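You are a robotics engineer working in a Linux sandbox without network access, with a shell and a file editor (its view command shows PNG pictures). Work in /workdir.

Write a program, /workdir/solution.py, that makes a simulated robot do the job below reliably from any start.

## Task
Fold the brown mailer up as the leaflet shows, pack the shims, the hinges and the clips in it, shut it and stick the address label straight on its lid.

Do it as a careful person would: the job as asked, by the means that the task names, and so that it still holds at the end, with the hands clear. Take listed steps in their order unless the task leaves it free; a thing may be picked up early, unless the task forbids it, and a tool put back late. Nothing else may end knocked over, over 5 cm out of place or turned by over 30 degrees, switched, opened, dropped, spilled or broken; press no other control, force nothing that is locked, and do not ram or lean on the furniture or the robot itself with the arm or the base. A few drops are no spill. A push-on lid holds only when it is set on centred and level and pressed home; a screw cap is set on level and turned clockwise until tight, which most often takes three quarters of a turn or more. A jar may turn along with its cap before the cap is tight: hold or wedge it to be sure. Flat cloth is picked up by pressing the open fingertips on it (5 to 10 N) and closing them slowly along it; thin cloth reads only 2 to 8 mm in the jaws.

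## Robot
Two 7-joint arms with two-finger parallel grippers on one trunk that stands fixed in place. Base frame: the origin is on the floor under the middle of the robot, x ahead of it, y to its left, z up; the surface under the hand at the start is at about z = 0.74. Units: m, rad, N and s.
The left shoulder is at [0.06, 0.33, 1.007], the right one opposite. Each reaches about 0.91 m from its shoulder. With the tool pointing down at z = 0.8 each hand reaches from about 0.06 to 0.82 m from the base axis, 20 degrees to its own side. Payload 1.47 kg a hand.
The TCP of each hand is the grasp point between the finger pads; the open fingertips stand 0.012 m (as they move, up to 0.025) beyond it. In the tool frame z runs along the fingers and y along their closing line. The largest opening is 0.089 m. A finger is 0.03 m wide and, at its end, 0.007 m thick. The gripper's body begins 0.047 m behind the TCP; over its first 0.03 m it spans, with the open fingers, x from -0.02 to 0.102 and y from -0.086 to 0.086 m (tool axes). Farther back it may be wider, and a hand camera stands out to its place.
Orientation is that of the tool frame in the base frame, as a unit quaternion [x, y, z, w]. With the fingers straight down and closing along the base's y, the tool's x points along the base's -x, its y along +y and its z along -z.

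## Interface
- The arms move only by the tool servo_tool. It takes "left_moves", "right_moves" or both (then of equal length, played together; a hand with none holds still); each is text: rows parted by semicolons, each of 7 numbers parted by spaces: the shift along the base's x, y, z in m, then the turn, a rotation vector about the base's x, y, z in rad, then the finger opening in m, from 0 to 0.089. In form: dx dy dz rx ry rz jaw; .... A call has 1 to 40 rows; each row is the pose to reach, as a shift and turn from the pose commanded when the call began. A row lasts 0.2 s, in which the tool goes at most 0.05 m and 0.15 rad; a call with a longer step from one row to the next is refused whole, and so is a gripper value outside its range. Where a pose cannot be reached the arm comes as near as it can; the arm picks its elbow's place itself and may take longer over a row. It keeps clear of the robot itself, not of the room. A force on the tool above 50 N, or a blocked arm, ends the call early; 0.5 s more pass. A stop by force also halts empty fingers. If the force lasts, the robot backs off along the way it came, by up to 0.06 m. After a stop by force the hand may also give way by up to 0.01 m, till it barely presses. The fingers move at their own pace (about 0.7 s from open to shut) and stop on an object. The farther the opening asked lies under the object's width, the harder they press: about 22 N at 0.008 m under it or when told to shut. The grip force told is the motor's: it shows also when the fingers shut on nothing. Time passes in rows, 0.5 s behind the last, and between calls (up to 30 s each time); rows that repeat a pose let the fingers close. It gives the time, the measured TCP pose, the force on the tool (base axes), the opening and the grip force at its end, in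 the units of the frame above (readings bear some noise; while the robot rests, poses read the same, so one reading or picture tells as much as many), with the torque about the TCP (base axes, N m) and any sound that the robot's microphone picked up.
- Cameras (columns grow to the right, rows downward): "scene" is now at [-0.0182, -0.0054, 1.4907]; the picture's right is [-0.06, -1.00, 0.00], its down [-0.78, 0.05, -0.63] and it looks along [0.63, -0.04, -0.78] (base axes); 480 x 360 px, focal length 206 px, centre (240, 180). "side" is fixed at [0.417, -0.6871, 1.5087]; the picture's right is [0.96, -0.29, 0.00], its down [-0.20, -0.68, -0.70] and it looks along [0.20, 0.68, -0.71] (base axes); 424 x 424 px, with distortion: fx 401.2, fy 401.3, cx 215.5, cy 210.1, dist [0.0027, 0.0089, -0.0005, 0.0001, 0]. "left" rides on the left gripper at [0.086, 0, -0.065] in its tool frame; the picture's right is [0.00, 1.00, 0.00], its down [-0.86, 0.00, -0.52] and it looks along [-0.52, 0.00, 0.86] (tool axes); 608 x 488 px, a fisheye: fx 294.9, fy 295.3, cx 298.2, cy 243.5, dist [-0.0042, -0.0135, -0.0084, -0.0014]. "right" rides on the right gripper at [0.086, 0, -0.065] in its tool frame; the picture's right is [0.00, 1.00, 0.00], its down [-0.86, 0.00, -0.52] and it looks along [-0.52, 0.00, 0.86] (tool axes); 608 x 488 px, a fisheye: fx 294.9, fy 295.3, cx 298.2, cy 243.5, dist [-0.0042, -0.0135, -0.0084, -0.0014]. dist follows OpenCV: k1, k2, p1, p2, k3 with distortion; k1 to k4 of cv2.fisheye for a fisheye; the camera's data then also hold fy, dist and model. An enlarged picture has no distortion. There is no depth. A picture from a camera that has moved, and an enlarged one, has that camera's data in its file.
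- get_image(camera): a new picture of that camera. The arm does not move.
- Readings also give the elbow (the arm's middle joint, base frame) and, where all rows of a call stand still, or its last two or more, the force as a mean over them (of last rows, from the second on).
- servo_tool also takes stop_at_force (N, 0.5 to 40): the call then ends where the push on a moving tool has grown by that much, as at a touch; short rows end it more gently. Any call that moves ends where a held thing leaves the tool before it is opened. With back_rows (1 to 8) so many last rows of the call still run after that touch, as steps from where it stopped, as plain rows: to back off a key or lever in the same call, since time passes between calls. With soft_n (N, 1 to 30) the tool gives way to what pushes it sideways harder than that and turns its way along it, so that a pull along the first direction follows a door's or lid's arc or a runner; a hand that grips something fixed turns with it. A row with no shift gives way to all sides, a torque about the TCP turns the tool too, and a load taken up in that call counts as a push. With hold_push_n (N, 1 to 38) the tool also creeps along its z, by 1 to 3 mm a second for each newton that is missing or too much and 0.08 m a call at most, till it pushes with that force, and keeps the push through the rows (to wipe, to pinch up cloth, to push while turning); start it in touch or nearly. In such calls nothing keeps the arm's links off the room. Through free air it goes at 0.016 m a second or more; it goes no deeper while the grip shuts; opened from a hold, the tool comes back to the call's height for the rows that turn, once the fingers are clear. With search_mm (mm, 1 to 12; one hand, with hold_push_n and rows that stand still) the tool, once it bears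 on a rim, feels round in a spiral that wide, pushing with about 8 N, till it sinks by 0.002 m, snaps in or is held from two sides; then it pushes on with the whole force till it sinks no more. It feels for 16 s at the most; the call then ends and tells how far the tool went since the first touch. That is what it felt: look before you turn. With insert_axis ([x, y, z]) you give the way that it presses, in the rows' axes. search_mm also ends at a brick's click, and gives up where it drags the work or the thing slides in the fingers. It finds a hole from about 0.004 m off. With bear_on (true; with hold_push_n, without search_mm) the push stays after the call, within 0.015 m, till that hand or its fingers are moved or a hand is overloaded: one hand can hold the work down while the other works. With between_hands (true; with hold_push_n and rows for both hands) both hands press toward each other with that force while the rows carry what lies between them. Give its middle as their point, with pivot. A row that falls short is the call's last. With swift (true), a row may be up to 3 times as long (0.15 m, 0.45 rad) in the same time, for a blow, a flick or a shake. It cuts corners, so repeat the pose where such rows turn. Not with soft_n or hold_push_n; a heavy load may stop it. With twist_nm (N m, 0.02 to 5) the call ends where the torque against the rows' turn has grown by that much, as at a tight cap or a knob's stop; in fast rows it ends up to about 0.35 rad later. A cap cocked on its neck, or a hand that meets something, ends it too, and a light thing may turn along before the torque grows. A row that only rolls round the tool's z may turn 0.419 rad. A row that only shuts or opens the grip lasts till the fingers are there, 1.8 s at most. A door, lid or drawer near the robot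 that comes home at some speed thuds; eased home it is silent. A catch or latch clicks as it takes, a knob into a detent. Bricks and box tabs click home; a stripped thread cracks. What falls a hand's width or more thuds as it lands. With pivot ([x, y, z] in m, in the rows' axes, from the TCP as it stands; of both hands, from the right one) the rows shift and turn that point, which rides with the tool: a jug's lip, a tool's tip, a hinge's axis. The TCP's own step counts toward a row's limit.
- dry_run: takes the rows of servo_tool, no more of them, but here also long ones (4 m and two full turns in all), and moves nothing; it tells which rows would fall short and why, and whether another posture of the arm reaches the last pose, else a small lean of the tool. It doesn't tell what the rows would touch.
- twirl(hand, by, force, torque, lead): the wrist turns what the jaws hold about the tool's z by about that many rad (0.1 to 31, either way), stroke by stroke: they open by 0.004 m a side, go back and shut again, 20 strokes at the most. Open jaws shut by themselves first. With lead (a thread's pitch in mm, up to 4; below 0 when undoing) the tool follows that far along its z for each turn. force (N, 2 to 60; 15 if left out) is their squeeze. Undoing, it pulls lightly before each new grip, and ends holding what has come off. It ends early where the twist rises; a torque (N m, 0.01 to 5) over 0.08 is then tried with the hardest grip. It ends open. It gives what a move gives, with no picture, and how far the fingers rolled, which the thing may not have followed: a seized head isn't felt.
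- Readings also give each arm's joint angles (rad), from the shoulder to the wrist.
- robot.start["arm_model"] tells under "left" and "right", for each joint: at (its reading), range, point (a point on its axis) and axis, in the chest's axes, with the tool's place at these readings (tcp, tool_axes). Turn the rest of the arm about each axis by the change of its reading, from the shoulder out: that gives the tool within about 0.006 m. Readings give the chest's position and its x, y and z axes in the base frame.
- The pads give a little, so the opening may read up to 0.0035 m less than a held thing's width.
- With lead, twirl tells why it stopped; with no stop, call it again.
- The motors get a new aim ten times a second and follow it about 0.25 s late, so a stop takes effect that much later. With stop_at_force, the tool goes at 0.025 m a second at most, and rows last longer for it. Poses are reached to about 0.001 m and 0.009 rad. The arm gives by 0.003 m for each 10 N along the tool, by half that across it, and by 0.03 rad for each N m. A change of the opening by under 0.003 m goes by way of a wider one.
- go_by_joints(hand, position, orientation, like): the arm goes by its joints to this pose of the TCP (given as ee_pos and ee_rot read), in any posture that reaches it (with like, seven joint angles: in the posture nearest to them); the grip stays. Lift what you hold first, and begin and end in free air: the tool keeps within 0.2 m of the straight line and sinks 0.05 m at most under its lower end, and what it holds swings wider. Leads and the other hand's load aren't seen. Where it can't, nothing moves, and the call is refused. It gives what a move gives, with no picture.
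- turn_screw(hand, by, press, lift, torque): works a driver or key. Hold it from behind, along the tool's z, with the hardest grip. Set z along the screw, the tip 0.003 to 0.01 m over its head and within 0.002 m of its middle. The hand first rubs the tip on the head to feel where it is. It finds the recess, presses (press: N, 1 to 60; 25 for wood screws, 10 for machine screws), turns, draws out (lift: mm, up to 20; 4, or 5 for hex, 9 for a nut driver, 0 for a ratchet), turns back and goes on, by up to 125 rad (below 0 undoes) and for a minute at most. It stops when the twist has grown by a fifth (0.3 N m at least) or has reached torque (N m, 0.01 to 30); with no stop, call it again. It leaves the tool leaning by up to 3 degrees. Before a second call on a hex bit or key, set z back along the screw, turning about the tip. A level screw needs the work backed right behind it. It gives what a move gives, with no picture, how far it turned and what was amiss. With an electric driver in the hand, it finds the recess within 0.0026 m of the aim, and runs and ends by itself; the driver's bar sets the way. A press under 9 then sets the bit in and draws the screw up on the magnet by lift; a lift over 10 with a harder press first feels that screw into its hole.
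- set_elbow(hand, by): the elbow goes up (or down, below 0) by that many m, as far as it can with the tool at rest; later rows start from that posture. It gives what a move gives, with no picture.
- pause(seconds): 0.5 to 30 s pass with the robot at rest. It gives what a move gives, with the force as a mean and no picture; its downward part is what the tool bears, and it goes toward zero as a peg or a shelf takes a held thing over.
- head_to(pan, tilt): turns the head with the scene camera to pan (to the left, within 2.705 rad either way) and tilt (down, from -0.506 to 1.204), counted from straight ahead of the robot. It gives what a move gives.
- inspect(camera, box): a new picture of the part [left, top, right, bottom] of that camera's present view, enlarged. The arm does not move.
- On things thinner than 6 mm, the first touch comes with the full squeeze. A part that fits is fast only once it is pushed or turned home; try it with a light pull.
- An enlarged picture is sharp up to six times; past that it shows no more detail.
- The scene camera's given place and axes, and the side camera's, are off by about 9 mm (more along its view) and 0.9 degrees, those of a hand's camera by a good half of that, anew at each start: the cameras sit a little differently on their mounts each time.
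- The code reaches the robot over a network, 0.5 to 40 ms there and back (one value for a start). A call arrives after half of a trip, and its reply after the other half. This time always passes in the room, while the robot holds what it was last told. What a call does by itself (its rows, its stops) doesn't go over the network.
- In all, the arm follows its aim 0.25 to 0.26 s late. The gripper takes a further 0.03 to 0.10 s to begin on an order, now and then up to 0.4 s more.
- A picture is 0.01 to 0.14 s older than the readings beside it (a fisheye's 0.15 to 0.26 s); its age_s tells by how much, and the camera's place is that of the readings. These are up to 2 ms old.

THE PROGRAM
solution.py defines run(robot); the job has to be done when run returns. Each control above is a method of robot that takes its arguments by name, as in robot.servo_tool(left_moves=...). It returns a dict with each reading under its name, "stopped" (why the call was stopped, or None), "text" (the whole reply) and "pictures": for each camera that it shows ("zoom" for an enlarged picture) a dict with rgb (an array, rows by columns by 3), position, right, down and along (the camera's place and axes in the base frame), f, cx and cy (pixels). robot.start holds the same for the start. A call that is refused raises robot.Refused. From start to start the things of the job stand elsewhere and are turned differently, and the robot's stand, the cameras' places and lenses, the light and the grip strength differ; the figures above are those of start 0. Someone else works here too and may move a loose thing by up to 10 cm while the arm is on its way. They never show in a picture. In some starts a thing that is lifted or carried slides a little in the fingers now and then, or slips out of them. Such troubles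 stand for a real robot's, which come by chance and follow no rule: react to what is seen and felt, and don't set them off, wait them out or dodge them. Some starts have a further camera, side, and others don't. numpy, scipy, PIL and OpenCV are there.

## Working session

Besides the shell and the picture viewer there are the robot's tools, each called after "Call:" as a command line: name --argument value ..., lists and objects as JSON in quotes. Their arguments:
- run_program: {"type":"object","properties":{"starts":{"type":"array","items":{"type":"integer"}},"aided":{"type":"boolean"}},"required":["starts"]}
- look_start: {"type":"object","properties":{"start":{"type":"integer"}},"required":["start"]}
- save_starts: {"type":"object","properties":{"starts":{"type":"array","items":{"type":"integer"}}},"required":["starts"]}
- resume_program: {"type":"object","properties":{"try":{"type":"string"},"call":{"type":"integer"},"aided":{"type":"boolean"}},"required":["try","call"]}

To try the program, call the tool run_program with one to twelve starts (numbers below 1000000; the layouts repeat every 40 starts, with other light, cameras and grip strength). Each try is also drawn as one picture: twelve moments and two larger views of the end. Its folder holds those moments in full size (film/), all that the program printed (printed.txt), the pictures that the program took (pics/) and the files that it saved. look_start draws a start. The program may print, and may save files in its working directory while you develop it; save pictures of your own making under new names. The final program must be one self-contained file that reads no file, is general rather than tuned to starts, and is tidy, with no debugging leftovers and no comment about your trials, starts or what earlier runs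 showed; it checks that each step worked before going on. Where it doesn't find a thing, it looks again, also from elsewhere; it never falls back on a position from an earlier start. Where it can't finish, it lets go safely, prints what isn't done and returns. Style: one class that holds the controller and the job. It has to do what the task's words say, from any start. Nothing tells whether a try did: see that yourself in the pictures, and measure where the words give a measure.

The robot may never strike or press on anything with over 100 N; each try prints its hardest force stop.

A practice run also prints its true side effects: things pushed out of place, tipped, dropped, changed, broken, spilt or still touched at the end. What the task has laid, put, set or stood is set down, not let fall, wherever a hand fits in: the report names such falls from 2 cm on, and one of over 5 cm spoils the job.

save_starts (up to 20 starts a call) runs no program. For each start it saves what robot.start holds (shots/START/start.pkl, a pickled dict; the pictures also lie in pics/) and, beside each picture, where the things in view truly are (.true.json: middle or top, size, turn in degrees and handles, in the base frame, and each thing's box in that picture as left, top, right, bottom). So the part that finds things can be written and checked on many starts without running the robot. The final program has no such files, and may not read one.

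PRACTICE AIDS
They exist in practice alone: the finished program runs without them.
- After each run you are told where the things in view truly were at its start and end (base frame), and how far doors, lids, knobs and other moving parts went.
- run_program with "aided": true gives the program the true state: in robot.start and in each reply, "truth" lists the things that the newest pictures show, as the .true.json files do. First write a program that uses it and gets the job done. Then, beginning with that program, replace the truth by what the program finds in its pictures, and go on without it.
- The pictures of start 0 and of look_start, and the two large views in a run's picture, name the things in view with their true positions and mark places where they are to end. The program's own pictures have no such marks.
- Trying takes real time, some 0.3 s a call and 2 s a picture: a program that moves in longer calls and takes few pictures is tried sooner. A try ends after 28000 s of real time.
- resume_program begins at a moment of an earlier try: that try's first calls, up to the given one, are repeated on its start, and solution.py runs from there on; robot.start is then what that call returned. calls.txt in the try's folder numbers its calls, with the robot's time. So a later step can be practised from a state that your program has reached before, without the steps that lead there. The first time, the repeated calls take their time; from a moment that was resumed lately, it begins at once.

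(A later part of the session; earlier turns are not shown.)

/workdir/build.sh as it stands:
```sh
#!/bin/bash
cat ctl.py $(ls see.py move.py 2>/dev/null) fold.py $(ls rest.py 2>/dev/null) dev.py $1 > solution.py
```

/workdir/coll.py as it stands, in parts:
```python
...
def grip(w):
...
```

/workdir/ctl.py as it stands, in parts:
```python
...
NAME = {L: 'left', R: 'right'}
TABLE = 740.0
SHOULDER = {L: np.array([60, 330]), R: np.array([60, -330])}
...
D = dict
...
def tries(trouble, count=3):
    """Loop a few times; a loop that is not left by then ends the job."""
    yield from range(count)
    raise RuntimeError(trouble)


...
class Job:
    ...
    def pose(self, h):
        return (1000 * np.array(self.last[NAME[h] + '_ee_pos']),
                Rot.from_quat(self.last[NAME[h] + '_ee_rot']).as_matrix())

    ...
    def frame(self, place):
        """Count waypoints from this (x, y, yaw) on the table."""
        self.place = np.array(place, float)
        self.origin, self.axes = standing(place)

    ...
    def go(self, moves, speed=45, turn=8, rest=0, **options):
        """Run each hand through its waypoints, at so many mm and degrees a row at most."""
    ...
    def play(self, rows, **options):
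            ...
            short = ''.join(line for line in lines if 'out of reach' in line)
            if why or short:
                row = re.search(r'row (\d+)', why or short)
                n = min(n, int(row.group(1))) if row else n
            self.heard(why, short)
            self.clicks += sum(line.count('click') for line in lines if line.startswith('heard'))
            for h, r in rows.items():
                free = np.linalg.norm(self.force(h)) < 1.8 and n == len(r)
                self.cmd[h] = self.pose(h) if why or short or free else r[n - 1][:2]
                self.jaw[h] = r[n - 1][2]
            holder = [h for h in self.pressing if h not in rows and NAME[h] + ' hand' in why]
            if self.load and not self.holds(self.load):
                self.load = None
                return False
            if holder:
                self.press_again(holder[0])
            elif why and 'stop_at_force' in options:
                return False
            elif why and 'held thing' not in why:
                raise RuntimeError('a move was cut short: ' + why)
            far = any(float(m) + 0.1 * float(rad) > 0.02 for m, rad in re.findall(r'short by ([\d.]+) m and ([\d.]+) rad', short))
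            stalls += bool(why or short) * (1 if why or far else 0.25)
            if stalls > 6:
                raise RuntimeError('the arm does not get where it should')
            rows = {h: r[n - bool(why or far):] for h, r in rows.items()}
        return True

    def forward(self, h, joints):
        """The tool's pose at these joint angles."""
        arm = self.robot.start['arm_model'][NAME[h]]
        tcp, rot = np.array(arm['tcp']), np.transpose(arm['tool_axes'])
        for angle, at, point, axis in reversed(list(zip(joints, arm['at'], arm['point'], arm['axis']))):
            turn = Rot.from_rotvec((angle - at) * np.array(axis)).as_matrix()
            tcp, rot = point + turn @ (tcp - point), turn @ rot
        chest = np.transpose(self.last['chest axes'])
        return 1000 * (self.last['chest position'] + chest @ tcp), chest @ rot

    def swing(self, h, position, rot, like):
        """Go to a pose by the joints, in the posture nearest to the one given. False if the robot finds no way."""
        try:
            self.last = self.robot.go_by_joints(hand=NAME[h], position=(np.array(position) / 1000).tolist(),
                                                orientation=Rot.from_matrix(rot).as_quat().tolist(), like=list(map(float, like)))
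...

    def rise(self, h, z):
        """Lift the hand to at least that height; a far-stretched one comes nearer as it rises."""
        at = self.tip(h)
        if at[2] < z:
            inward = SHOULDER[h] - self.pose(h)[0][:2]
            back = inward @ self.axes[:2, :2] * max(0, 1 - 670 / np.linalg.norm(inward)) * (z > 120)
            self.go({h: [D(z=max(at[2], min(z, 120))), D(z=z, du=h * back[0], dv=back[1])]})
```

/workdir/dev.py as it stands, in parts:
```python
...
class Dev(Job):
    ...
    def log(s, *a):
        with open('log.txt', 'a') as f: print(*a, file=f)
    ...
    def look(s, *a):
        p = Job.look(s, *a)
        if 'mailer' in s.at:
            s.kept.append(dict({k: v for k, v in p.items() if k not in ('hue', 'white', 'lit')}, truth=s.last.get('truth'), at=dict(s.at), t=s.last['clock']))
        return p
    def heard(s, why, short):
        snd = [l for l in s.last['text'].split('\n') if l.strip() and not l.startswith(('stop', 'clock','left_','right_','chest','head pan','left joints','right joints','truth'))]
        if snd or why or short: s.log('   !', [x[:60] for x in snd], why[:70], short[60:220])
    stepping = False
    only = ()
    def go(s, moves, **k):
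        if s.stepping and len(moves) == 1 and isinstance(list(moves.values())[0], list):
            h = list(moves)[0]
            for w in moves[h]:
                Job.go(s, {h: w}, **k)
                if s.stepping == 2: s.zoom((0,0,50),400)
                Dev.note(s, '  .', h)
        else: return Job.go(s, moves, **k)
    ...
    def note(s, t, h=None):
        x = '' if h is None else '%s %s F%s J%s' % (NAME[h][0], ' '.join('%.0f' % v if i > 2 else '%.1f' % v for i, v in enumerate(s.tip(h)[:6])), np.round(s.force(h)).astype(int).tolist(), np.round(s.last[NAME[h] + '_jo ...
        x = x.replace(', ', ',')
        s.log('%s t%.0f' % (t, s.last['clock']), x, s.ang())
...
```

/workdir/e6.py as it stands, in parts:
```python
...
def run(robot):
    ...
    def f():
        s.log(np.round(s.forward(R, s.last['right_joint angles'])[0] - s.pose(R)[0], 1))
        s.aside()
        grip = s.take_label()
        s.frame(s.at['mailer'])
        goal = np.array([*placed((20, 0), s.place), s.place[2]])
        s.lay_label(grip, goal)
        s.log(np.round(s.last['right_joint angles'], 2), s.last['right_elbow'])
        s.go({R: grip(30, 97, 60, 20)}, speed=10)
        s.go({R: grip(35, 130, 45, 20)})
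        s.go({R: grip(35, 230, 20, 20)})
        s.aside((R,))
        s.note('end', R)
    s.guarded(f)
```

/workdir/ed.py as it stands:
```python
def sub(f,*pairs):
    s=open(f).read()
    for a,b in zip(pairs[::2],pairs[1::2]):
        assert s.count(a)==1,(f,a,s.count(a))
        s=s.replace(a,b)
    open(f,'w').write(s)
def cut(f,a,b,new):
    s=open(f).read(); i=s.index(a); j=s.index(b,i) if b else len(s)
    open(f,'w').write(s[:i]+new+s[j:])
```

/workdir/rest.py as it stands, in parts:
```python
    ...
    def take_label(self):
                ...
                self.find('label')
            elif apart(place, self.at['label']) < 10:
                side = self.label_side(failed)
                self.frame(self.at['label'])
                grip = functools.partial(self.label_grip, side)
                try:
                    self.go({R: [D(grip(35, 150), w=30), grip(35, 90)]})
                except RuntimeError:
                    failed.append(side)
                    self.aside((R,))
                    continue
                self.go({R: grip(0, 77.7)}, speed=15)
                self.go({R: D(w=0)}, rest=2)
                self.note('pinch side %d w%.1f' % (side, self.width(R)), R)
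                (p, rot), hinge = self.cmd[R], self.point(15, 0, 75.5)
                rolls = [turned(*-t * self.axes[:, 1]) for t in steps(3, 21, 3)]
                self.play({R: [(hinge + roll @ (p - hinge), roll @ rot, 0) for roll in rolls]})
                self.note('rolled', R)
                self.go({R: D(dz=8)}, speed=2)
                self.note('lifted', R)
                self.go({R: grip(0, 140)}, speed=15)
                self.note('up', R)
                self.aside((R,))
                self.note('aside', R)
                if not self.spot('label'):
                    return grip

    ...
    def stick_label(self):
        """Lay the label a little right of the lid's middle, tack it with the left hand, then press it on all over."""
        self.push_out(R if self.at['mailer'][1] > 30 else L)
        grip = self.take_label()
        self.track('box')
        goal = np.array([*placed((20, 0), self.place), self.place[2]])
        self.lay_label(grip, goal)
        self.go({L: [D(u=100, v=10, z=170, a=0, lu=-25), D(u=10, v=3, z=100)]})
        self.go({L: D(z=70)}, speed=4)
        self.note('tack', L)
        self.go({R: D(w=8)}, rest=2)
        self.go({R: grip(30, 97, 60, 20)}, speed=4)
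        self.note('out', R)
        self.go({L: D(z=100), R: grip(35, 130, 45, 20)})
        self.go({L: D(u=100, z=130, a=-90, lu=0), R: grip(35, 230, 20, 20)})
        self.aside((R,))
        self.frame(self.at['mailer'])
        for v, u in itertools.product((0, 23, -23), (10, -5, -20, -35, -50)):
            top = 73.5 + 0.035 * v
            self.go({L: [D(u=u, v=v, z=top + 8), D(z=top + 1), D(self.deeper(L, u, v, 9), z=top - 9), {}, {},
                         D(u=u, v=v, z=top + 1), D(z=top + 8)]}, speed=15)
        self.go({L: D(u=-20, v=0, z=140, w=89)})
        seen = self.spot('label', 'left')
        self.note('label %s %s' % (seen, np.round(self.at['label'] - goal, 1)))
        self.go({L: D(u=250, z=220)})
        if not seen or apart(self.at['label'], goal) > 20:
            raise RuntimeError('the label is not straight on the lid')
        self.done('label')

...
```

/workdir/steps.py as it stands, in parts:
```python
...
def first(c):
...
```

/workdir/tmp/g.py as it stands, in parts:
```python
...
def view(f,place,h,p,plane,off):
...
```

```bash
cd /workdir && cat > tmp/p97.py <<'E'
from ed import *
cut('ctl.py', "        self.cmd[h] = self.pose(h)\n        return True\n\n    def aside(", "    def rise(self, h, z):", '''        self.cmd[h] = self.pose(h)
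        return not self.last['stopped']

    def unwind(self, h, goal):
        """Swing the arm into its plain posture, with the tool straight down at the goal; if need be, part of the way first."""
        heading = 0.85 * np.arctan2(*(goal[:2] - SHOULDER[h])[::-1])
        plain = np.array([heading, 0, 0, 1.6, 0, 1.6, heading])
        for attempt in tries('an arm does not get out of the way', 7):
            if self.swing(h, goal, np.diag([1., -1, -1]), plain):
                break
            now = np.array(self.last[NAME[h] + '_joint angles'])
            part = now + (plain - now) * (0.3, 0.5, 0.2)[attempt % 3]
            position, rot = self.forward(h, part)
            self.swing(h, (*position[:2], max(position[2], TABLE + 230)), rot, part)

    def aside(self, hands=(L, R), x=300):
        """Raise the hands and take them out of the scene camera's view."""
        self.frame((0, 0, -90))
        for h in hands:
            if np.linalg.norm(self.pose(h)[0] - (x, -540 * h, 1050)) > 25:
                self.rise(h, 230)
                self.unwind(h, (x, -540 * h, 1050))

    def upright(self, h):
        """Take a leaning hand aside. It first swings upright over the table's middle, where no wall is near."""
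        self.frame((0, 0, -90))
        with contextlib.suppress(RuntimeError):
            self.go({h: [D(z=240), D(u=230, v=560)]})
        self.unwind(h, (500, -230 * h, 1030))
        self.note('upright', h)
        self.aside((h,))

''')
sub('rest.py', "                    failed.append(side)\n                    self.aside((R,))", "                    failed.append(side)\n                    self.upright(R)",
"                self.note('up', R)\n                self.aside((R,))", "                self.note('up', R)\n                self.upright(R)",
"R: grip(35, 230, 20, 20)})\n        self.aside((R,))", "R: grip(35, 230, 20, 20)})\n        self.upright(R)")
sub('e6.py', "        s.aside((R,))\n        s.note('end'", "        s.upright(R)\n        s.note('end'")
sub('dev.py', "    stepping = False\n", '''    def swing(s, *a):
        r = Job.swing(s, *a)
        if s.last['stopped']: s.log('   ! swing', s.last['stopped'][:150])
        return r
    stepping = False
''')
E
PYTHONPATH=. python3 tmp/p97.py && ./build.sh e6.py
```

```text
(no output)
```

Call:
run_program --starts '[7,28,39,26,3,12]' --aided true

```text
start 7: the program ran to its end; ended at 50 s after 42 calls; force stops 0; side effects: parcel label is still touched; picture: runs/102_start7/film.png
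truly, at the start (base frame, m): brown mailer middle [0.465, 0.026, 0.741], turned -74.0 degrees; shims middle [0.402, 0.338, 0.748], turned 99.0 degrees; brown mailer inside top [0.469, 0.027, 0.743], turned -74.0 degrees; hinges middle [0.651, 0.27, 0.748], turned -13.0 degrees; clips middle [0.507, 0.476, 0.748], turned 147.0 degrees; address label middle [0.441, -0.369, 0.815], turned -125.0 degrees; brown mailer left inner wall middle [0.405, 0.23, 0.741], turned to 0.0 degrees (shut 90.0, open 0.0); brown mailer right front ear middle [0.413, -0.114, 0.741], turned to -0.0 degrees (shut 90.0, open 0.0); brown mailer left wall top middle [0.416, 0.193, 0.741], turned to 0.0 degrees (shut 90.0, open 0.0); brown mailer front wall middle [0.378, 0.0, 0.741], turned to 0.0 degrees (shut 90.0, open 0.0); brown mailer left back ear middle [0.518, 0.166, 0.741], turned to 0.0 degrees (shut 90.0, open 0.0); brown mailer left lid wing middle [0.607, 0.186, 0.741], turned to 0.0 degrees (shut 90.0, open 0.0); brown mailer right outer wall middle [0.504, -0.103, 0.741], turned to -0.0 degrees (shut 90.0, open 0.0); brown mailer left outer wall middle [0.427, 0.155, 0.741], turned to -0.0 degrees (shut 90.0, open 0.0); brown mailer right wall top middle [0.515, -0.141, 0.741], turned to 0.0 degrees (shut 90.0, open 0.0); brown mailer right inner wall middle [0.526, -0.178, 0.741], turned to 0.0 degrees (shut 90.0, open 0.0)
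truly, at the end (base frame, m): brown mailer middle [0.465, 0.026, 0.741], turned -74.0 degrees; shims middle [0.402, 0.338, 0.748], turned 99.0 degrees; brown mailer inside top [0.469, 0.027, 0.743], turned -74.0 degrees; hinges middle [0.651, 0.27, 0.748], turned -13.0 degrees; clips middle [0.507, 0.476, 0.748], turned 147.0 degrees; address label middle [0.308, -0.539, 0.985], turned -1.0 degrees; brown mailer back wall middle [0.553, 0.052, 0.741], turned to -0.0 degrees (shut 90.0, open 0.0); brown mailer lid middle [0.639, 0.077, 0.741], turned to -0.0 degrees (shut 90.0, open 0.0); brown mailer left lid wing middle [0.607, 0.186, 0.741], turned to 0.0 degrees (shut 90.0, open 0.0); brown mailer left back ear middle [0.518, 0.166, 0.741], turned to 0.0 degrees (shut 90.0, open 0.0); brown mailer tuck flap middle [0.722, 0.102, 0.741], turned to -0.0 degrees (shut 90.0, open 0.0); brown mailer left outer wall middle [0.427, 0.155, 0.741], turned to -0.0 degrees (shut 90.0, open 0.0); brown mailer right lid wing middle [0.671, -0.032, 0.741], turned to 0.0 degrees (shut 90.0, open 0.0); brown mailer right back ear middle [0.586, -0.063, 0.741], turned to 0.0 degrees (shut 90.0, open 0.0); brown mailer left wall top middle [0.416, 0.193, 0.741], turned to 0.0 degrees (shut 90.0, open 0.0); brown mailer left inner wall middle [0.405, 0.23, 0.741], turned to 0.0 degrees (shut 90.0, open 0.0)
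truly, parts that move: brown mailer left inner wall turns from 90 (shut) to 0 (open) degrees: 0 at the start, 0 to 0 on the way, 0 at the end; brown mailer right front ear turns from 90 (shut) to 0 (open) degrees: -0 at the start, -0 to -0 on the way, -0 at the end; brown mailer left wall top turns from 90 (shut) to 0 (open) degrees: 0 at the start, 0 to 0 on the way, 0 at the end; brown mailer front wall turns from 90 (shut) to 0 (open) degrees: 0 at the start, 0 to 0 on the way, 0 at the end; brown mailer left back ear turns from 90 (shut) to 0 (open) degrees: 0 at the start, 0 to 0 on the way, 0 at the end; brown mailer left lid wing turns from 90 (shut) to 0 (open) degrees: 0 at the start, 0 to 0 on the way, 0 at the end; brown mailer right outer wall turns from 90 (shut) to 0 (open) degrees: -0 at the start, -0 to -0 on the way, -0 at the end; brown mailer left outer wall turns from 90 (shut) to 0 (open) degrees: -0 at the start, -0 to -0 on the way, -0 at the end

start 28: the program ran to its end; ended at 51 s after 44 calls; force stops 0; side effects: parcel label is still touched; picture: runs/102_start28/film.png
truly, at the start (base frame, m): brown mailer middle [0.542, 0.037, 0.741], turned -64.0 degrees; shims middle [0.672, 0.441, 0.748], turned 62.0 degrees; brown mailer inside top [0.545, 0.039, 0.743], turned -64.0 degrees; hinges middle [0.681, 0.318, 0.748], turned -178.0 degrees; clips middle [0.45, 0.326, 0.748], turned -125.0 degrees; address label middle [0.527, -0.366, 0.815], turned -89.0 degrees; brown mailer front wall middle [0.46, -0.004, 0.741], turned to 0.0 degrees (shut 90.0, open 0.0); brown mailer right front ear middle [0.514, -0.11, 0.741], turned to -0.0 degrees (shut 90.0, open 0.0); brown mailer right outer wall middle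 [0.601, -0.083, 0.741], turned to -0.0 degrees (shut 90.0, open 0.0); brown mailer right wall top middle [0.619, -0.119, 0.741], turned to 0.0 degrees (shut 90.0, open 0.0); brown mailer left inner wall middle [0.447, 0.227, 0.741], turned to 0.0 degrees (shut 90.0, open 0.0); brown mailer left front ear middle [0.408, 0.104, 0.741], turned to -0.0 degrees (shut 90.0, open 0.0); brown mailer left wall top middle [0.464, 0.193, 0.741], turned to 0.0 degrees (shut 90.0, open 0.0); brown mailer left back ear middle [0.569, 0.184, 0.741], turned to 0.0 degrees (shut 90.0, open 0.0); brown mailer right inner wall middle [0.636, -0.153, 0.741], turned to 0.0 degrees (shut 90.0, open 0.0); brown mailer left lid wing middle [0.653, 0.219, 0.741], turned to 0.0 degrees (shut 90.0, open 0.0)
truly, at the end (base frame, m): brown mailer middle [0.542, 0.037, 0.741], turned -64.0 degrees; shims middle [0.672, 0.441, 0.748], turned 62.0 degrees; brown mailer inside top [0.545, 0.039, 0.743], turned -64.0 degrees; hinges middle [0.681, 0.318, 0.748], turned -178.0 degrees; clips middle [0.45, 0.326, 0.748], turned -125.0 degrees; address label middle [0.282, -0.54, 0.992], turned 0.0 degrees; brown mailer back wall middle [0.624, 0.078, 0.741], turned to -0.0 degrees (shut 90.0, open 0.0); brown mailer left back ear middle [0.569, 0.184, 0.741], turned to 0.0 degrees (shut 90.0, open 0.0); brown mailer left outer wall middle [0.482, 0.157, 0.741], turned to -0.0 degrees (shut 90.0, open 0.0); brown mailer left wall top middle [0.464, 0.193, 0.741], turned to 0.0 degrees (shut 90.0, open 0.0); brown mailer lid middle [0.704, 0.118, 0.741], turned to -0.0 degrees (shut 90.0, open 0.0); brown mailer left lid wing middle [0.653, 0.219, 0.741], turned to 0.0 degrees (shut 90.0, open 0.0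); brown mailer front wall middle [0.46, -0.004, 0.741], turned to 0.0 degrees (shut 90.0, open 0.0); brown mailer left front ear middle [0.408, 0.104, 0.741], turned to -0.0 degrees (shut 90.0, open 0.0); brown mailer left inner wall middle [0.447, 0.227, 0.741], turned to 0.0 degrees (shut 90.0, open 0.0); brown mailer right back ear middle [0.676, -0.03, 0.741], turned to 0.0 degrees (shut 90.0, open 0.0)
truly, parts that move: brown mailer front wall turns from 90 (shut) to 0 (open) degrees: 0 at the start, 0 to 0 on the way, 0 at the end; brown mailer right front ear turns from 90 (shut) to 0 (open) degrees: -0 at the start, -0 to -0 on the way, -0 at the end; brown mailer right outer wall turns from 90 (shut) to 0 (open) degrees: -0 at the start, -0 to -0 on the way, -0 at the end; brown mailer right wall top turns from 90 (shut) to 0 (open) degrees: 0 at the start, 0 to 0 on the way, 0 at the end; brown mailer left inner wall turns from 90 (shut) to 0 (open) degrees: 0 at the start, 0 to 0 on the way, 0 at the end; brown mailer left front ear turns from 90 (shut) to 0 (open) degrees: -0 at the start, -0 to -0 on the way, -0 at the end; brown mailer left wall top turns from 90 (shut) to 0 (open) degrees: 0 at the start, 0 to 0 on the way, 0 at the end; brown mailer left back ear turns from 90 (shut) to 0 (open) degrees: 0 at the start, 0 to 0 on the way, 0 at the end

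start 39: the program ran to its end; ended at 53 s after 42 calls; force stops 0; side effects: parcel label is still touched; picture: runs/102_start39/film.png
truly, at the start (base frame, m): brown mailer middle [0.501, -0.113, 0.741], turned -60.0 degrees; shims middle [0.502, 0.351, 0.748], turned 96.0 degrees; brown mailer inside top [0.505, -0.111, 0.743], turned -60.0 degrees; hinges middle [0.663, 0.347, 0.748], turned 161.0 degrees; clips middle [0.566, 0.189, 0.748], turned -101.0 degrees; address label middle [0.442, -0.398, 0.815], turned -60.0 degrees; brown mailer front wall middle [0.422, -0.159, 0.741], turned to 0.0 degrees (shut 90.0, open 0.0); brown mailer right front ear middle [0.484, -0.262, 0.741], turned to -0.0 degrees (shut 90.0, open 0.0); label feeder middle [0.483, -0.374, 0.777], turned -60.0 degrees; brown mailer right outer wall middle [0.569, -0.23, 0.741], turned to -0.0 degrees (shut 90.0, open 0.0); brown mailer left front ear middle [0.363, -0.056, 0.741], turned to -0.0 degrees (shut 90.0, open 0.0); brown mailer left inner wall middle [0.394, 0.07, 0.741], turned to 0.0 degrees (shut 90.0, open 0.0); brown mailer right wall top middle [0.589, -0.264, 0.741], turned to 0.0 degrees (shut 90.0, open 0.0); brown mailer left wall top middle [0.414, 0.037, 0.741], turned to 0.0 degrees (shut 90.0, open 0.0); brown mailer left outer wall middle [0.433, 0.003, 0.741], turned to -0.0 degrees (shut 90.0, open 0.0); brown mailer right inner wall middle [0.608, -0.297, 0.741], turned to 0.0 degrees (shut 90.0, open 0.0)
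truly, at the end (base frame, m): brown mailer middle [0.501, -0.113, 0.741], turned -60.0 degrees; shims middle [0.502, 0.351, 0.748], turned 96.0 degrees; brown mailer inside top [0.505, -0.111, 0.743], turned -60.0 degrees; hinges middle [0.663, 0.347, 0.748], turned 161.0 degrees; clips middle [0.566, 0.189, 0.748], turned -101.0 degrees; address label middle [0.268, -0.541, 1.004], turned 0.0 degrees; brown mailer left lid wing middle [0.6, 0.076, 0.741], turned to 0.0 degrees (shut 90.0, open 0.0); brown mailer left back ear middle [0.519, 0.035, 0.741], turned to 0.0 degrees (shut 90.0, open 0.0); brown mailer left wall top middle [0.414, 0.037, 0.741], turned to 0.0 degrees (shut 90.0, open 0.0); brown mailer lid middle [0.658, -0.022, 0.741], turned to -0.0 degrees (shut 90.0, open 0.0); brown mailer left inner wall middle [0.394, 0.07, 0.741], turned to 0.0 degrees (shut 90.0, open 0.0); brown mailer left outer wall middle [0.433, 0.003, 0.741], turned to -0.0 degrees (shut 90.0, open 0.0); brown mailer back wall middle [0.58, -0.067, 0.741], turned to -0.0 degrees (shut 90.0, open 0.0); brown mailer tuck flap middle [0.732, 0.022, 0.741], turned to -0.0 degrees (shut 90.0, open 0.0); brown mailer left front ear middle [0.363, -0.056, 0.741], turned to -0.0 degrees (shut 90.0, open 0.0); brown mailer right lid wing middle [0.715, -0.12, 0.741], turned to 0.0 degrees (shut 90.0, open 0.0)
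truly, parts that move: brown mailer front wall turns from 90 (shut) to 0 (open) degrees: 0 at the start, 0 to 0 on the way, 0 at the end; brown mailer right front ear turns from 90 (shut) to 0 (open) degrees: -0 at the start, -0 to -0 on the way, -0 at the end; brown mailer right outer wall turns from 90 (shut) to 0 (open) degrees: -0 at the start, -0 to -0 on the way, -0 at the end; brown mailer left front ear turns from 90 (shut) to 0 (open) degrees: -0 at the start, -0 to -0 on the way, -0 at the end; brown mailer left inner wall turns from 90 (shut) to 0 (open) degrees: 0 at the start, 0 to 0 on the way, 0 at the end; brown mailer right wall top turns from 90 (shut) to 0 (open) degrees: 0 at the start, 0 to 0 on the way, 0 at the end; brown mailer left wall top turns from 90 (shut) to 0 (open) degrees: 0 at the start, 0 to 0 on the way, 0 at the end; brown mailer left outer wall turns from 90 (shut) to 0 (open) degrees: -0 at the start, -0 to -0 on the way, -0 at the end

start 26: the program ran to its end; ended at 53 s after 44 calls; force stops 0; side effects: parcel label is still touched; picture: runs/102_start26/film.png
truly, at the start (base frame, m): brown mailer middle [0.551, -0.129, 0.741], turned -121.0 degrees; shims middle [0.598, 0.326, 0.748], turned -4.0 degrees; brown mailer inside top [0.555, -0.131, 0.743], turned -121.0 degrees; hinges middle [0.746, 0.217, 0.748], turned 49.0 degrees; clips middle [0.636, 0.211, 0.748], turned -103.0 degrees; address label middle [0.494, -0.514, 0.815], turned -53.0 degrees; brown mailer right wall top middle [0.463, -0.278, 0.741], turned to 0.0 degrees (shut 90.0, open 0.0); brown mailer right outer wall middle [0.483, -0.244, 0.741], turned to -0.0 degrees (shut 90.0, open 0.0); brown mailer right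 inner wall middle [0.443, -0.312, 0.741], turned to 0.0 degrees (shut 90.0, open 0.0); brown mailer right front ear middle [0.413, -0.186, 0.741], turned to -0.0 degrees (shut 90.0, open 0.0); brown mailer right back ear middle [0.568, -0.278, 0.741], turned to 0.0 degrees (shut 90.0, open 0.0); brown mailer front wall middle [0.473, -0.082, 0.741], turned to 0.0 degrees (shut 90.0, open 0.0); brown mailer back wall middle [0.63, -0.175, 0.741], turned to -0.0 degrees (shut 90.0, open 0.0); label feeder middle [0.532, -0.485, 0.777], turned -53.0 degrees; brown mailer right lid wing middle [0.649, -0.319, 0.741], turned to 0.0 degrees (shut 90.0, open 0.0); brown mailer lid middle [0.708, -0.221, 0.741], turned to -0.0 degrees (shut 90.0, open 0.0)
truly, at the end (base frame, m): brown mailer middle [0.551, -0.129, 0.741], turned -121.0 degrees; shims middle [0.598, 0.326, 0.748], turned -4.0 degrees; brown mailer inside top [0.555, -0.131, 0.743], turned -121.0 degrees; hinges middle [0.746, 0.217, 0.748], turned 49.0 degrees; clips middle [0.636, 0.211, 0.748], turned -103.0 degrees; address label middle [0.27, -0.539, 1.003], turned 0.0 degrees; brown mailer left wall top middle [0.64, 0.021, 0.741], turned to 0.0 degrees (shut 90.0, open 0.0); brown mailer left front ear middle [0.535, 0.02, 0.741], turned to -0.0 degrees (shut 90.0, open 0.0); brown mailer left inner wall middle [0.659, 0.054, 0.741], turned to 0.0 degrees (shut 90.0, open 0.0); brown mailer left outer wall middle [0.62, -0.013, 0.741], turned to -0.0 degrees (shut 90.0, open 0.0); brown mailer left back ear middle [0.69, -0.071, 0.741], turned to 0.0 degrees (shut 90.0, open 0.0); brown mailer front wall middle [0.473, -0.082, 0.741], turned to 0.0 degrees (shut 90.0, open 0.0); brown mailer back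 wall middle [0.63, -0.175, 0.741], turned to -0.0 degrees (shut 90.0, open 0.0); brown mailer left lid wing middle [0.765, -0.123, 0.741], turned to 0.0 degrees (shut 90.0, open 0.0); brown mailer right front ear middle [0.413, -0.186, 0.741], turned to -0.0 degrees (shut 90.0, open 0.0); brown mailer lid middle [0.708, -0.221, 0.741], turned to -0.0 degrees (shut 90.0, open 0.0)
truly, parts that move: brown mailer right wall top turns from 90 (shut) to 0 (open) degrees: 0 at the start, 0 to 0 on the way, 0 at the end; brown mailer right outer wall turns from 90 (shut) to 0 (open) degrees: -0 at the start, -0 to -0 on the way, -0 at the end; brown mailer right inner wall turns from 90 (shut) to 0 (open) degrees: 0 at the start, 0 to 0 on the way, 0 at the end; brown mailer right front ear turns from 90 (shut) to 0 (open) degrees: -0 at the start, -0 to -0 on the way, -0 at the end; brown mailer right back ear turns from 90 (shut) to 0 (open) degrees: 0 at the start, 0 to 0 on the way, 0 at the end; brown mailer front wall turns from 90 (shut) to 0 (open) degrees: 0 at the start, 0 to 0 on the way, 0 at the end; brown mailer back wall turns from 90 (shut) to 0 (open) degrees: -0 at the start, -0 to -0 on the way, -0 at the end; brown mailer right lid wing turns from 90 (shut) to 0 (open) degrees: 0 at the start, 0 to 0 on the way, 0 at the end

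start 3: the program ran to its end; ended at 66 s after 77 calls; force stops 0; side effects: parcel label is still touched; picture: runs/102_start3/film.png
truly, at the start (base frame, m): brown mailer middle [0.559, 0.029, 0.741], turned -80.0 degrees; shims middle [0.611, 0.321, 0.748], turned -8.0 degrees; brown mailer inside top [0.563, 0.03, 0.743], turned -80.0 degrees; hinges middle [0.791, 0.336, 0.748], turned -179.0 degrees; clips middle [0.714, 0.448, 0.748], turned -28.0 degrees; address label middle [0.493, -0.356, 0.815], turned -121.0 degrees; brown mailer right front ear middle [0.49, -0.104, 0.741], turned to -0.0 degrees (shut 90.0, open 0.0); brown mailer left inner wall middle [0.523, 0.239, 0.741], turned to 0.0 degrees (shut 90.0, open 0.0); brown mailer left front ear middle [0.45, 0.132, 0.741], turned to -0.0 degrees (shut 90.0, open 0.0); brown mailer left wall top middle [0.53, 0.201, 0.741], turned to 0.0 degrees (shut 90.0, open 0.0); brown mailer front wall middle [0.469, 0.014, 0.741], turned to 0.0 degrees (shut 90.0, open 0.0); brown mailer left outer wall middle [0.536, 0.162, 0.741], turned to -0.0 degrees (shut 90.0, open 0.0); brown mailer right outer wall middle [0.582, -0.103, 0.741], turned to -0.0 degrees (shut 90.0, open 0.0); brown mailer right wall top middle [0.588, -0.142, 0.741], turned to 0.0 degrees (shut 90.0, open 0.0); brown mailer right inner wall middle [0.595, -0.18, 0.741], turned to 0.0 degrees (shut 90.0, open 0.0); brown mailer left back ear middle [0.628, 0.162, 0.741], turned to 0.0 degrees (shut 90.0, open 0.0)
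truly, at the end (base frame, m): brown mailer middle [0.559, 0.029, 0.741], turned -80.0 degrees; shims middle [0.611, 0.321, 0.748], turned -8.0 degrees; brown mailer inside top [0.563, 0.03, 0.743], turned -80.0 degrees; hinges middle [0.791, 0.336, 0.748], turned -179.0 degrees; clips middle [0.714, 0.448, 0.748], turned -28.0 degrees; address label middle [0.319, -0.54, 0.988], turned 0.0 degrees; brown mailer left outer wall middle [0.536, 0.162, 0.741], turned to -0.0 degrees (shut 90.0, open 0.0); brown mailer left back ear middle [0.628, 0.162, 0.741], turned to 0.0 degrees (shut 90.0, open 0.0); brown mailer left wall top middle [0.53, 0.201, 0.741], turned to 0.0 degrees (shut 90.0, open 0.0); brown mailer back wall middle [0.649, 0.045, 0.741], turned to -0.0 degrees (shut 90.0, open 0.0); brown mailer left front ear middle [0.45, 0.132, 0.741], turned to -0.0 degrees (shut 90.0, open 0.0); brown mailer left inner wall middle [0.523, 0.239, 0.741], turned to 0.0 degrees (shut 90.0, open 0.0); brown mailer front wall middle [0.469, 0.014, 0.741], turned to 0.0 degrees (shut 90.0, open 0.0); brown mailer left lid wing middle [0.718, 0.172, 0.741], turned to 0.0 degrees (shut 90.0, open 0.0); brown mailer lid middle [0.738, 0.06, 0.741], turned to -0.0 degrees (shut 90.0, open 0.0); brown mailer right back ear middle [0.668, -0.074, 0.741], turned to 0.0 degrees (shut 90.0, open 0.0)
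truly, parts that move: brown mailer right front ear turns from 90 (shut) to 0 (open) degrees: -0 at the start, -0 to -0 on the way, -0 at the end; brown mailer left inner wall turns from 90 (shut) to 0 (open) degrees: 0 at the start, 0 to 0 on the way, 0 at the end; brown mailer left front ear turns from 90 (shut) to 0 (open) degrees: -0 at the start, -0 to -0 on the way, -0 at the end; brown mailer left wall top turns from 90 (shut) to 0 (open) degrees: 0 at the start, 0 to 0 on the way, 0 at the end; brown mailer front wall turns from 90 (shut) to 0 (open) degrees: 0 at the start, 0 to 0 on the way, 0 at the end; brown mailer left outer wall turns from 90 (shut) to 0 (open) degrees: -0 at the start, -0 to -0 on the way, -0 at the end; brown mailer right outer wall turns from 90 (shut) to 0 (open) degrees: -0 at the start, -0 to -0 on the way, -0 at the end; brown mailer right wall top turns from 90 (shut) to 0 (open) degrees: 0 at the start, 0 to 0 on the way, 0 at the end

start 12: the program ran to its end; ended at 51 s after 42 calls; force stops 0; side effects: parcel label is still touched; picture: runs/102_start12/film.png
truly, at the start (base frame, m): brown mailer middle [0.557, -0.055, 0.741], turned -177.0 degrees; shims middle [0.524, 0.346, 0.748], turned -174.0 degrees; brown mailer inside top [0.557, -0.059, 0.743], turned -177.0 degrees; hinges middle [0.6, 0.251, 0.748], turned 27.0 degrees; clips middle [0.443, 0.169, 0.748], turned -5.0 degrees; address label middle [0.374, -0.389, 0.815], turned -89.0 degrees; brown mailer right back ear middle [0.442, -0.152, 0.741], turned to 0.0 degrees (shut 90.0, open 0.0); brown mailer right lid wing middle [0.453, -0.242, 0.741], turned to 0.0 degrees (shut 90.0, open 0.0); brown mailer right outer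 wall middle [0.422, -0.062, 0.741], turned to -0.0 degrees (shut 90.0, open 0.0); brown mailer right wall top middle [0.383, -0.064, 0.741], turned to -0.0 degrees (shut 90.0, open 0.0); label feeder middle [0.422, -0.388, 0.777], turned -89.0 degrees; brown mailer right inner wall middle [0.344, -0.067, 0.741], turned to -0.0 degrees (shut 90.0, open 0.0); brown mailer back wall middle [0.561, -0.147, 0.741], turned to -0.0 degrees (shut 90.0, open 0.0); brown mailer lid middle [0.566, -0.236, 0.741], turned to -0.0 degrees (shut 90.0, open 0.0); brown mailer tuck flap middle [0.571, -0.323, 0.741], turned to -0.0 degrees (shut 90.0, open 0.0); brown mailer right front ear middle [0.432, 0.028, 0.741], turned to -0.0 degrees (shut 90.0, open 0.0)
truly, at the end (base frame, m): brown mailer middle [0.557, -0.055, 0.741], turned -177.0 degrees; shims middle [0.524, 0.346, 0.748], turned -174.0 degrees; brown mailer inside top [0.557, -0.059, 0.743], turned -177.0 degrees; hinges middle [0.6, 0.251, 0.748], turned 27.0 degrees; clips middle [0.443, 0.169, 0.748], turned -5.0 degrees; address label middle [0.291, -0.541, 0.992], turned 0.0 degrees; brown mailer front wall middle [0.552, 0.036, 0.741], turned to 0.0 degrees (shut 90.0, open 0.0); brown mailer left front ear middle [0.671, 0.041, 0.741], turned to -0.0 degrees (shut 90.0, open 0.0); brown mailer right front ear middle [0.432, 0.028, 0.741], turned to -0.0 degrees (shut 90.0, open 0.0); brown mailer left outer wall middle [0.691, -0.048, 0.741], turned to -0.0 degrees (shut 90.0, open 0.0); brown mailer left wall top middle [0.73, -0.046, 0.741], turned to 0.0 degrees (shut 90.0, open 0.0); brown mailer right outer wall middle [0.422, -0.062, 0.741], turned to -0.0 degrees (shut 90.0, open 0.0); brown mailer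 left inner wall middle [0.769, -0.044, 0.741], turned to 0.0 degrees (shut 90.0, open 0.0); brown mailer back wall middle [0.561, -0.147, 0.741], turned to -0.0 degrees (shut 90.0, open 0.0); brown mailer left back ear middle [0.681, -0.139, 0.741], turned to 0.0 degrees (shut 90.0, open 0.0); brown mailer right wall top middle [0.383, -0.064, 0.741], turned to -0.0 degrees (shut 90.0, open 0.0)
truly, parts that move: brown mailer right back ear turns from 90 (shut) to 0 (open) degrees: 0 at the start, 0 to 0 on the way, 0 at the end; brown mailer right lid wing turns from 90 (shut) to 0 (open) degrees: 0 at the start, 0 to 0 on the way, 0 at the end; brown mailer right outer wall turns from 90 (shut) to 0 (open) degrees: -0 at the start, -0 to -0 on the way, -0 at the end; brown mailer right wall top turns from 90 (shut) to 0 (open) degrees: -0 at the start, -0 to -0 on the way, -0 at the end; brown mailer right inner wall turns from 90 (shut) to 0 (open) degrees: -0 at the start, -0 to -0 on the way, -0 at the end; brown mailer back wall turns from 90 (shut) to 0 (open) degrees: -0 at the start, -0 to -0 on the way, -0 at the end; brown mailer lid turns from 90 (shut) to 0 (open) degrees: -0 at the start, -0 to -0 on the way, -0 at the end; brown mailer tuck flap turns from 90 (shut) to 0 (open) degrees: -0 at the start, -0 to -0 on the way, -0 at the end
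```

```bash
cd /workdir; for d in runs/102_*; do echo == $d; grep -vE "^(rolled|lifted|\[ ?-?0\.. )" $d/log.txt | uniq -w 60 | sed -E 's/ b\(.*//; s/ label \[.*//; s/right hand out of reach, approached as far as the arm can: r//; s/it found no way there; nothing moved//' | cut -c1-200 | head -16; done
```

```text
== runs/102_start12
sides [1, 1, 0, 0, 0, 0, 0, 0, 0, 0] t8 
pinch side 30 w0.3 t14 r 27.6 -22.7 79.1 60 -38 65 F[1,-1,7] J[0.2,0.5,-0.6]
up t19 r 31.4 -21.7 140.1 60 -38 65 F[1,0,0] J[0.4,0.6,-0.6]
upright t25 r 229.9 499.4 265.1 -0 -0 -0 F[-1,0,0] J[-0.0,1.3,0.2]
aside t28 r 539.3 301.0 286.0 -0 0 0 F[0,0,0] J[-0.3,1.5,-0.4]
over t36 r 48.7 -21.5 138.9 60 -37 65 F[1,0,0] J[0.2,-1.2,2.1]
laid [0. 0. 0.] t40 r 49.7 -22.2 88.3 60 -33 56 F[0,-1,0] J[0.1,-1.1,2.1]
[ 1.31  0.76 -0.7   2.55  0.11 -1.06  2.09] [0.1511, -0.114, 1.1923]
upright t49 r 230.2 500.2 265.1 0 0 -0 F[0,0,0] J[0.0,1.3,0.2]
end t51 r 540.6 299.3 285.5 0 0 -0 F[-1,0,0] J[-0.3,1.5,-0.4]
== runs/102_start26
sides [0, 0, 0, 0, 0, 0, 0, 1, 1, 1] t9 
pinch side 0 w0.3 t15 r 31.4 -20.9 77.7 90 -0 75 F[0,0,1] J[1.6,1.7,-1.1]
up t20 r 33.0 -20.8 140.2 90 -0 75 F[1,-1,0] J[1.5,1.7,-1.0]
upright t27 r 230.1 500.2 265.7 0 -0 -0 F[0,0,0] J[-0.0,1.3,0.2]
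aside t28 r 540.0 298.9 285.1 -0 -0 0 F[0,0,-1] J[-0.3,1.5,-0.4]
over t36 r 53.5 -18.6 143.0 90 -0 75 F[0,0,0] J[0.9,-0.1,2.4]
laid [0. 0. 0.] t41 r 50.5 -20.4 85.4 90 -0 65 F[-1,0,0] J[0.9,-0.1,2.3]
[ 2.05  1.26 -1.11  2.37  0.86 -0.14  2.34] [-0.0339, -0.0525, 1.0748]
refused  t47 r 226.2 557.0 234.8 99 3 20 F[-1,0,0] J[0.4,0.8,1.7]
upright t50 r 230.1 499.6 265.7 0 -0 -0 F[0,0,0] J[0.0,1.3,0.2]
end t52 r 539.1 301.2 285.7 0 -0 0 F[0,-1,0] J[-0.3,1.5,-0.4]
== runs/102_start28
sides [0, 0, 0, 0, 0, 0, 0, 0, 0, 0] t9 
pinch side 20 w0.5 t15 r 31.6 -21.8 79.3 70 -26 71 F[0,0,3] J[0.7,-0.5,-1.0]
up t20 r 31.4 -21.2 139.0 70 -26 70 F[1,0,0] J[0.8,-0.5,-0.8]
refused  t22 r 230.0 559.0 240.3 69 -27 70 F[-1,0,1] J[0.5,-1.2,-0.2]
upright t28 r 230.0 499.9 264.9 0 0 0 F[0,0,0] J[-0.0,1.3,0.2]
aside t30 r 539.9 301.0 285.3 0 0 0 F[0,0,0] J[-0.3,1.5,-0.4]
over t37 r 50.9 -21.4 140.3 70 -26 70 F[0,1,0] J[0.1,-1.2,2.0]
laid [0. 0. 0.] t41 r 49.1 -21.4 84.7 70 -22 61 F[0,1,-1] J[-0.0,-1.1,2.0]
[ 1.14  0.75 -0.6   2.46 -0.02 -1.08  2.01] [0.182, -0.1304, 1.1914]
upright t49 r 229.3 500.2 265.6 0 -0 0 F[0,0,0] J[-0.0,1.3,0.2]
end t51 r 539.8 300.2 285.8 0 -0 -0 F[1,0,0] J[-0.3,1.5,-0.4]
== runs/102_start3
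sides [1, 1, 1, 1, 0, 0, 0, 0, 0, 0] t9 
   ! ['']  ow 10 (row 10: the arm would meet the robot's body; short by 0.008 m and 0.122 rad)
upright t23 r 230.6 500.6 266.2 0 0 -0 F[1,0,0] J[-0.0,1.3,0.2]
sides [1, 1, 1, 1, 0, 1, 0, 0, 0, 0] t28 
pinch side 70 w0.9 t34 r 30.3 -29.6 80.1 19 -71 26 F[1,0,6] J[1.2,0.4,-1.2]
up t40 r 28.8 -30.5 139.1 20 -70 26 F[-1,0,1] J[1.2,0.5,-1.0]
upright t45 r 229.8 500.4 265.2 0 0 0 F[-1,0,1] J[-0.0,1.3,0.2]
aside t47 r 540.3 299.9 285.3 0 0 -0 F[0,0,0] J[-0.3,1.5,-0.4]
over t53 r 50.5 -31.1 138.8 20 -71 26 F[0,0,0] J[1.7,1.1,-1.0]
laid [0. 0. 0.] t57 r 50.3 -31.5 86.7 20 -61 22 F[0,1,0] J[1.6,0.9,-1.0]
[ 0.03  0.47  0.26  2.13  1.64  0.87 -0.97] [0.2356, -0.3115, 1.2433]
upright t64 r 230.1 499.6 265.3 0 -0 0 F[0,-1,1] J[0.0,1.3,0.2]
end t66 r 540.1 300.5 286.7 0 0 0 F[-1,1,-1] J[-0.3,1.5,-0.4]
== runs/102_start39
sides [0, 0, 0, 0, 0, 0, 0, 0, 0, 0] t8 
pinch side 0 w0.3 t15 r 33.3 -20.5 77.6 90 0 75 F[1,0,3] J[0.5,0.2,-0.8]
up t20 r 32.6 -20.1 140.9 90 0 75 F[-1,0,0] J[0.6,0.3,-0.6]
upright t26 r 230.5 499.5 265.6 -0 -0 -0 F[-1,0,0] J[-0.0,1.3,0.2]
aside t28 r 539.0 300.8 285.7 0 -0 -0 F[0,-1,0] J[-0.3,1.5,-0.4]
over t37 r 53.1 -21.1 138.2 90 0 75 F[0,0,0] J[0.6,-0.8,2.2]
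laid [0. 0. 0.] t40 r 50.7 -20.5 87.3 90 0 65 F[0,0,0] J[0.5,-0.7,2.2]
[ 1.67  0.93 -0.86  2.37  0.5  -0.67  2.17] [0.0739, -0.0738, 1.1555]
upright t52 r 230.0 500.3 265.8 0 -0 0 F[1,0,1] J[0.0,1.3,0.2]
end t53 r 540.9 298.6 285.2 0 -0 0 F[0,-1,1] J[-0.3,1.5,-0.4]
== runs/102_start7
sides [1, 1, 1, 1, 1, 0, 0, 0, 0, 0] t9 
pinch side 60 w0.2 t17 r 30.2 -28.7 80.9 30 -65 37 F[1,-1,3] J[-1.5,0.3,0.5]
up t21 r 30.6 -29.1 140.8 30 -65 37 F[1,0,-1] J[-1.4,0.4,0.6]
upright t28 r 229.7 500.4 265.8 0 -0 -0 F[0,0,1] J[0.0,1.3,0.2]
aside t30 r 539.9 300.4 285.9 -0 0 0 F[0,1,0] J[-0.3,1.5,-0.4]
over t38 r 47.7 -29.7 139.6 30 -65 38 F[-1,0,-1] J[2.4,0.9,-1.3]
laid [0. 0. 0.] t42 r 50.0 -28.5 87.5 30 -56 33 F[1,0,0] J[2.3,0.7,-1.3]
[ 0.14  0.32  0.29  2.33  2.34  0.69 -1.26] [0.1977, -0.2967, 1.268]
upright t48 r 230.0 499.6 265.2 0 -0 -0 F[1,1,0] J[0.0,1.3,0.2]
end t50 r 539.7 298.6 285.5 0 -0 -0 F[0,0,0] J[-0.3,1.5,-0.4]
```

```bash
cd /workdir; sed -n '/## pack/,/## close/p' runs/100_start62/log.txt | sed -E 's/ J\[.*//' | cut -c1-170 | tail -22; echo; for d in runs/0[89]*_start* runs/100*; do c=$(grep -c "held thing" $d/log.txt 2>/dev/null); [ "${c:-0}" -gt 0 ] && echo $d $c; done
```

```text
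## pack call 317
   see shims 1.00 [551, 437, 92] err 0.3 0.1 0.4
picked shims w54.2 t501 l -0.9 -1.0 8.9 -90 -0 0 F[0,0,0]
in box w54.2 t505 l 0.3 3.5 41.8 -90 0 0 F[0,0,-1]
set t507 l 0.5 1.9 21.9 -90 0 0 F[0,0,-1]
packed 0.20 t511 l 1.0 -34.5 119.8 -90 0 0 F[0,0,0]
   see hinges 1.00 [442, 407, 180] err 0.6 -0.2 -0.3
picked hinges w50.3 t521 l 1.1 2.4 8.0 -90 -0 -0 F[0,-1,-1]
in box w50.3 t527 l 0.2 2.0 46.4 -90 -0 0 F[0,0,-1]
set t528 l 0.1 2.1 29.3 -90 -0 0 F[0,1,-1]
packed 0.22 t532 l 0.4 -34.8 120.5 -90 0 0 F[0,0,0]
   see clips 0.93 [677, 340, -45] err -0.6 0.8 -0.3
picked clips w51.7 t540 l 2.1 1.2 8.5 -90 -0 0 F[0,0,0]
   ! [] stopped in row 15 (left hand): the held thing left the tool; the comma 
in box w38.2 t546 l 15.7 -19.7 102.0 -90 0 0 F[1,1,-2]
set t546 l 15.7 -19.7 102.0 -90 0 0 F[1,1,-2]
packed 0.15 t549 l -0.9 -36.1 122.1 -90 -0 0 F[0,0,0]
DONE pack t551  b(-1,-2 y-0 t0) Lliwi=89 Rliwi=87 Rto=87
## close call 355

runs/080_start0 2
runs/080_start12 3
runs/080_start16 4
runs/080_start31 3
runs/080_start37 2
runs/081_start0 2
runs/081_start16 2
runs/081_start22 2
runs/081_start31 2
runs/081_start5 2
runs/082_start41 2
runs/082_start42 3
runs/082_start43 4
runs/082_start44 2
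runs/082_start46 1
runs/082_start53 2
runs/082_start57 2
runs/082_start73 2
runs/083_start41 2
runs/083_start43 3
runs/083_start44 3
runs/083_start46 2
runs/083_start47 2
runs/083_start49 2
runs/083_start52 3
runs/083_start57 2
runs/087_start42 3
runs/087_start43 2
runs/087_start44 3
runs/087_start47 3
runs/087_start49 2
runs/087_start55 3
runs/087_start61 2
runs/087_start75 2
runs/087_start78 2
runs/090_start43 2
runs/090_start48 3
runs/090_start49 2
runs/090_start50 2
runs/090_start51 2
runs/090_start54 3
runs/090_start61 2
runs/090_start66 2
runs/090_start75 2
runs/090_start78 2
runs/096_start58 2
runs/096_start59 2
runs/096_start60 2
runs/096_start63 2
runs/096_start64 4
runs/096_start65 2
runs/096_start67 2
runs/096_start68 2
runs/096_start69 3
runs/096_start70 2
runs/096_start74 2
runs/096_start88 2
runs/098_start57 2
runs/098_start58 5
runs/098_start64 2
runs/098_start65 2
runs/098_start68 2
runs/098_start69 2
runs/098_start72 2
runs/098_start76 4
runs/098_start79 2
runs/098_start88 2
runs/100_start47 2
runs/100_start49 2
runs/100_start56 2
runs/100_start57 3
runs/100_start62 4
runs/100_start65 2
runs/100_start68 2
runs/100_start71 2
runs/100_start77 3
```

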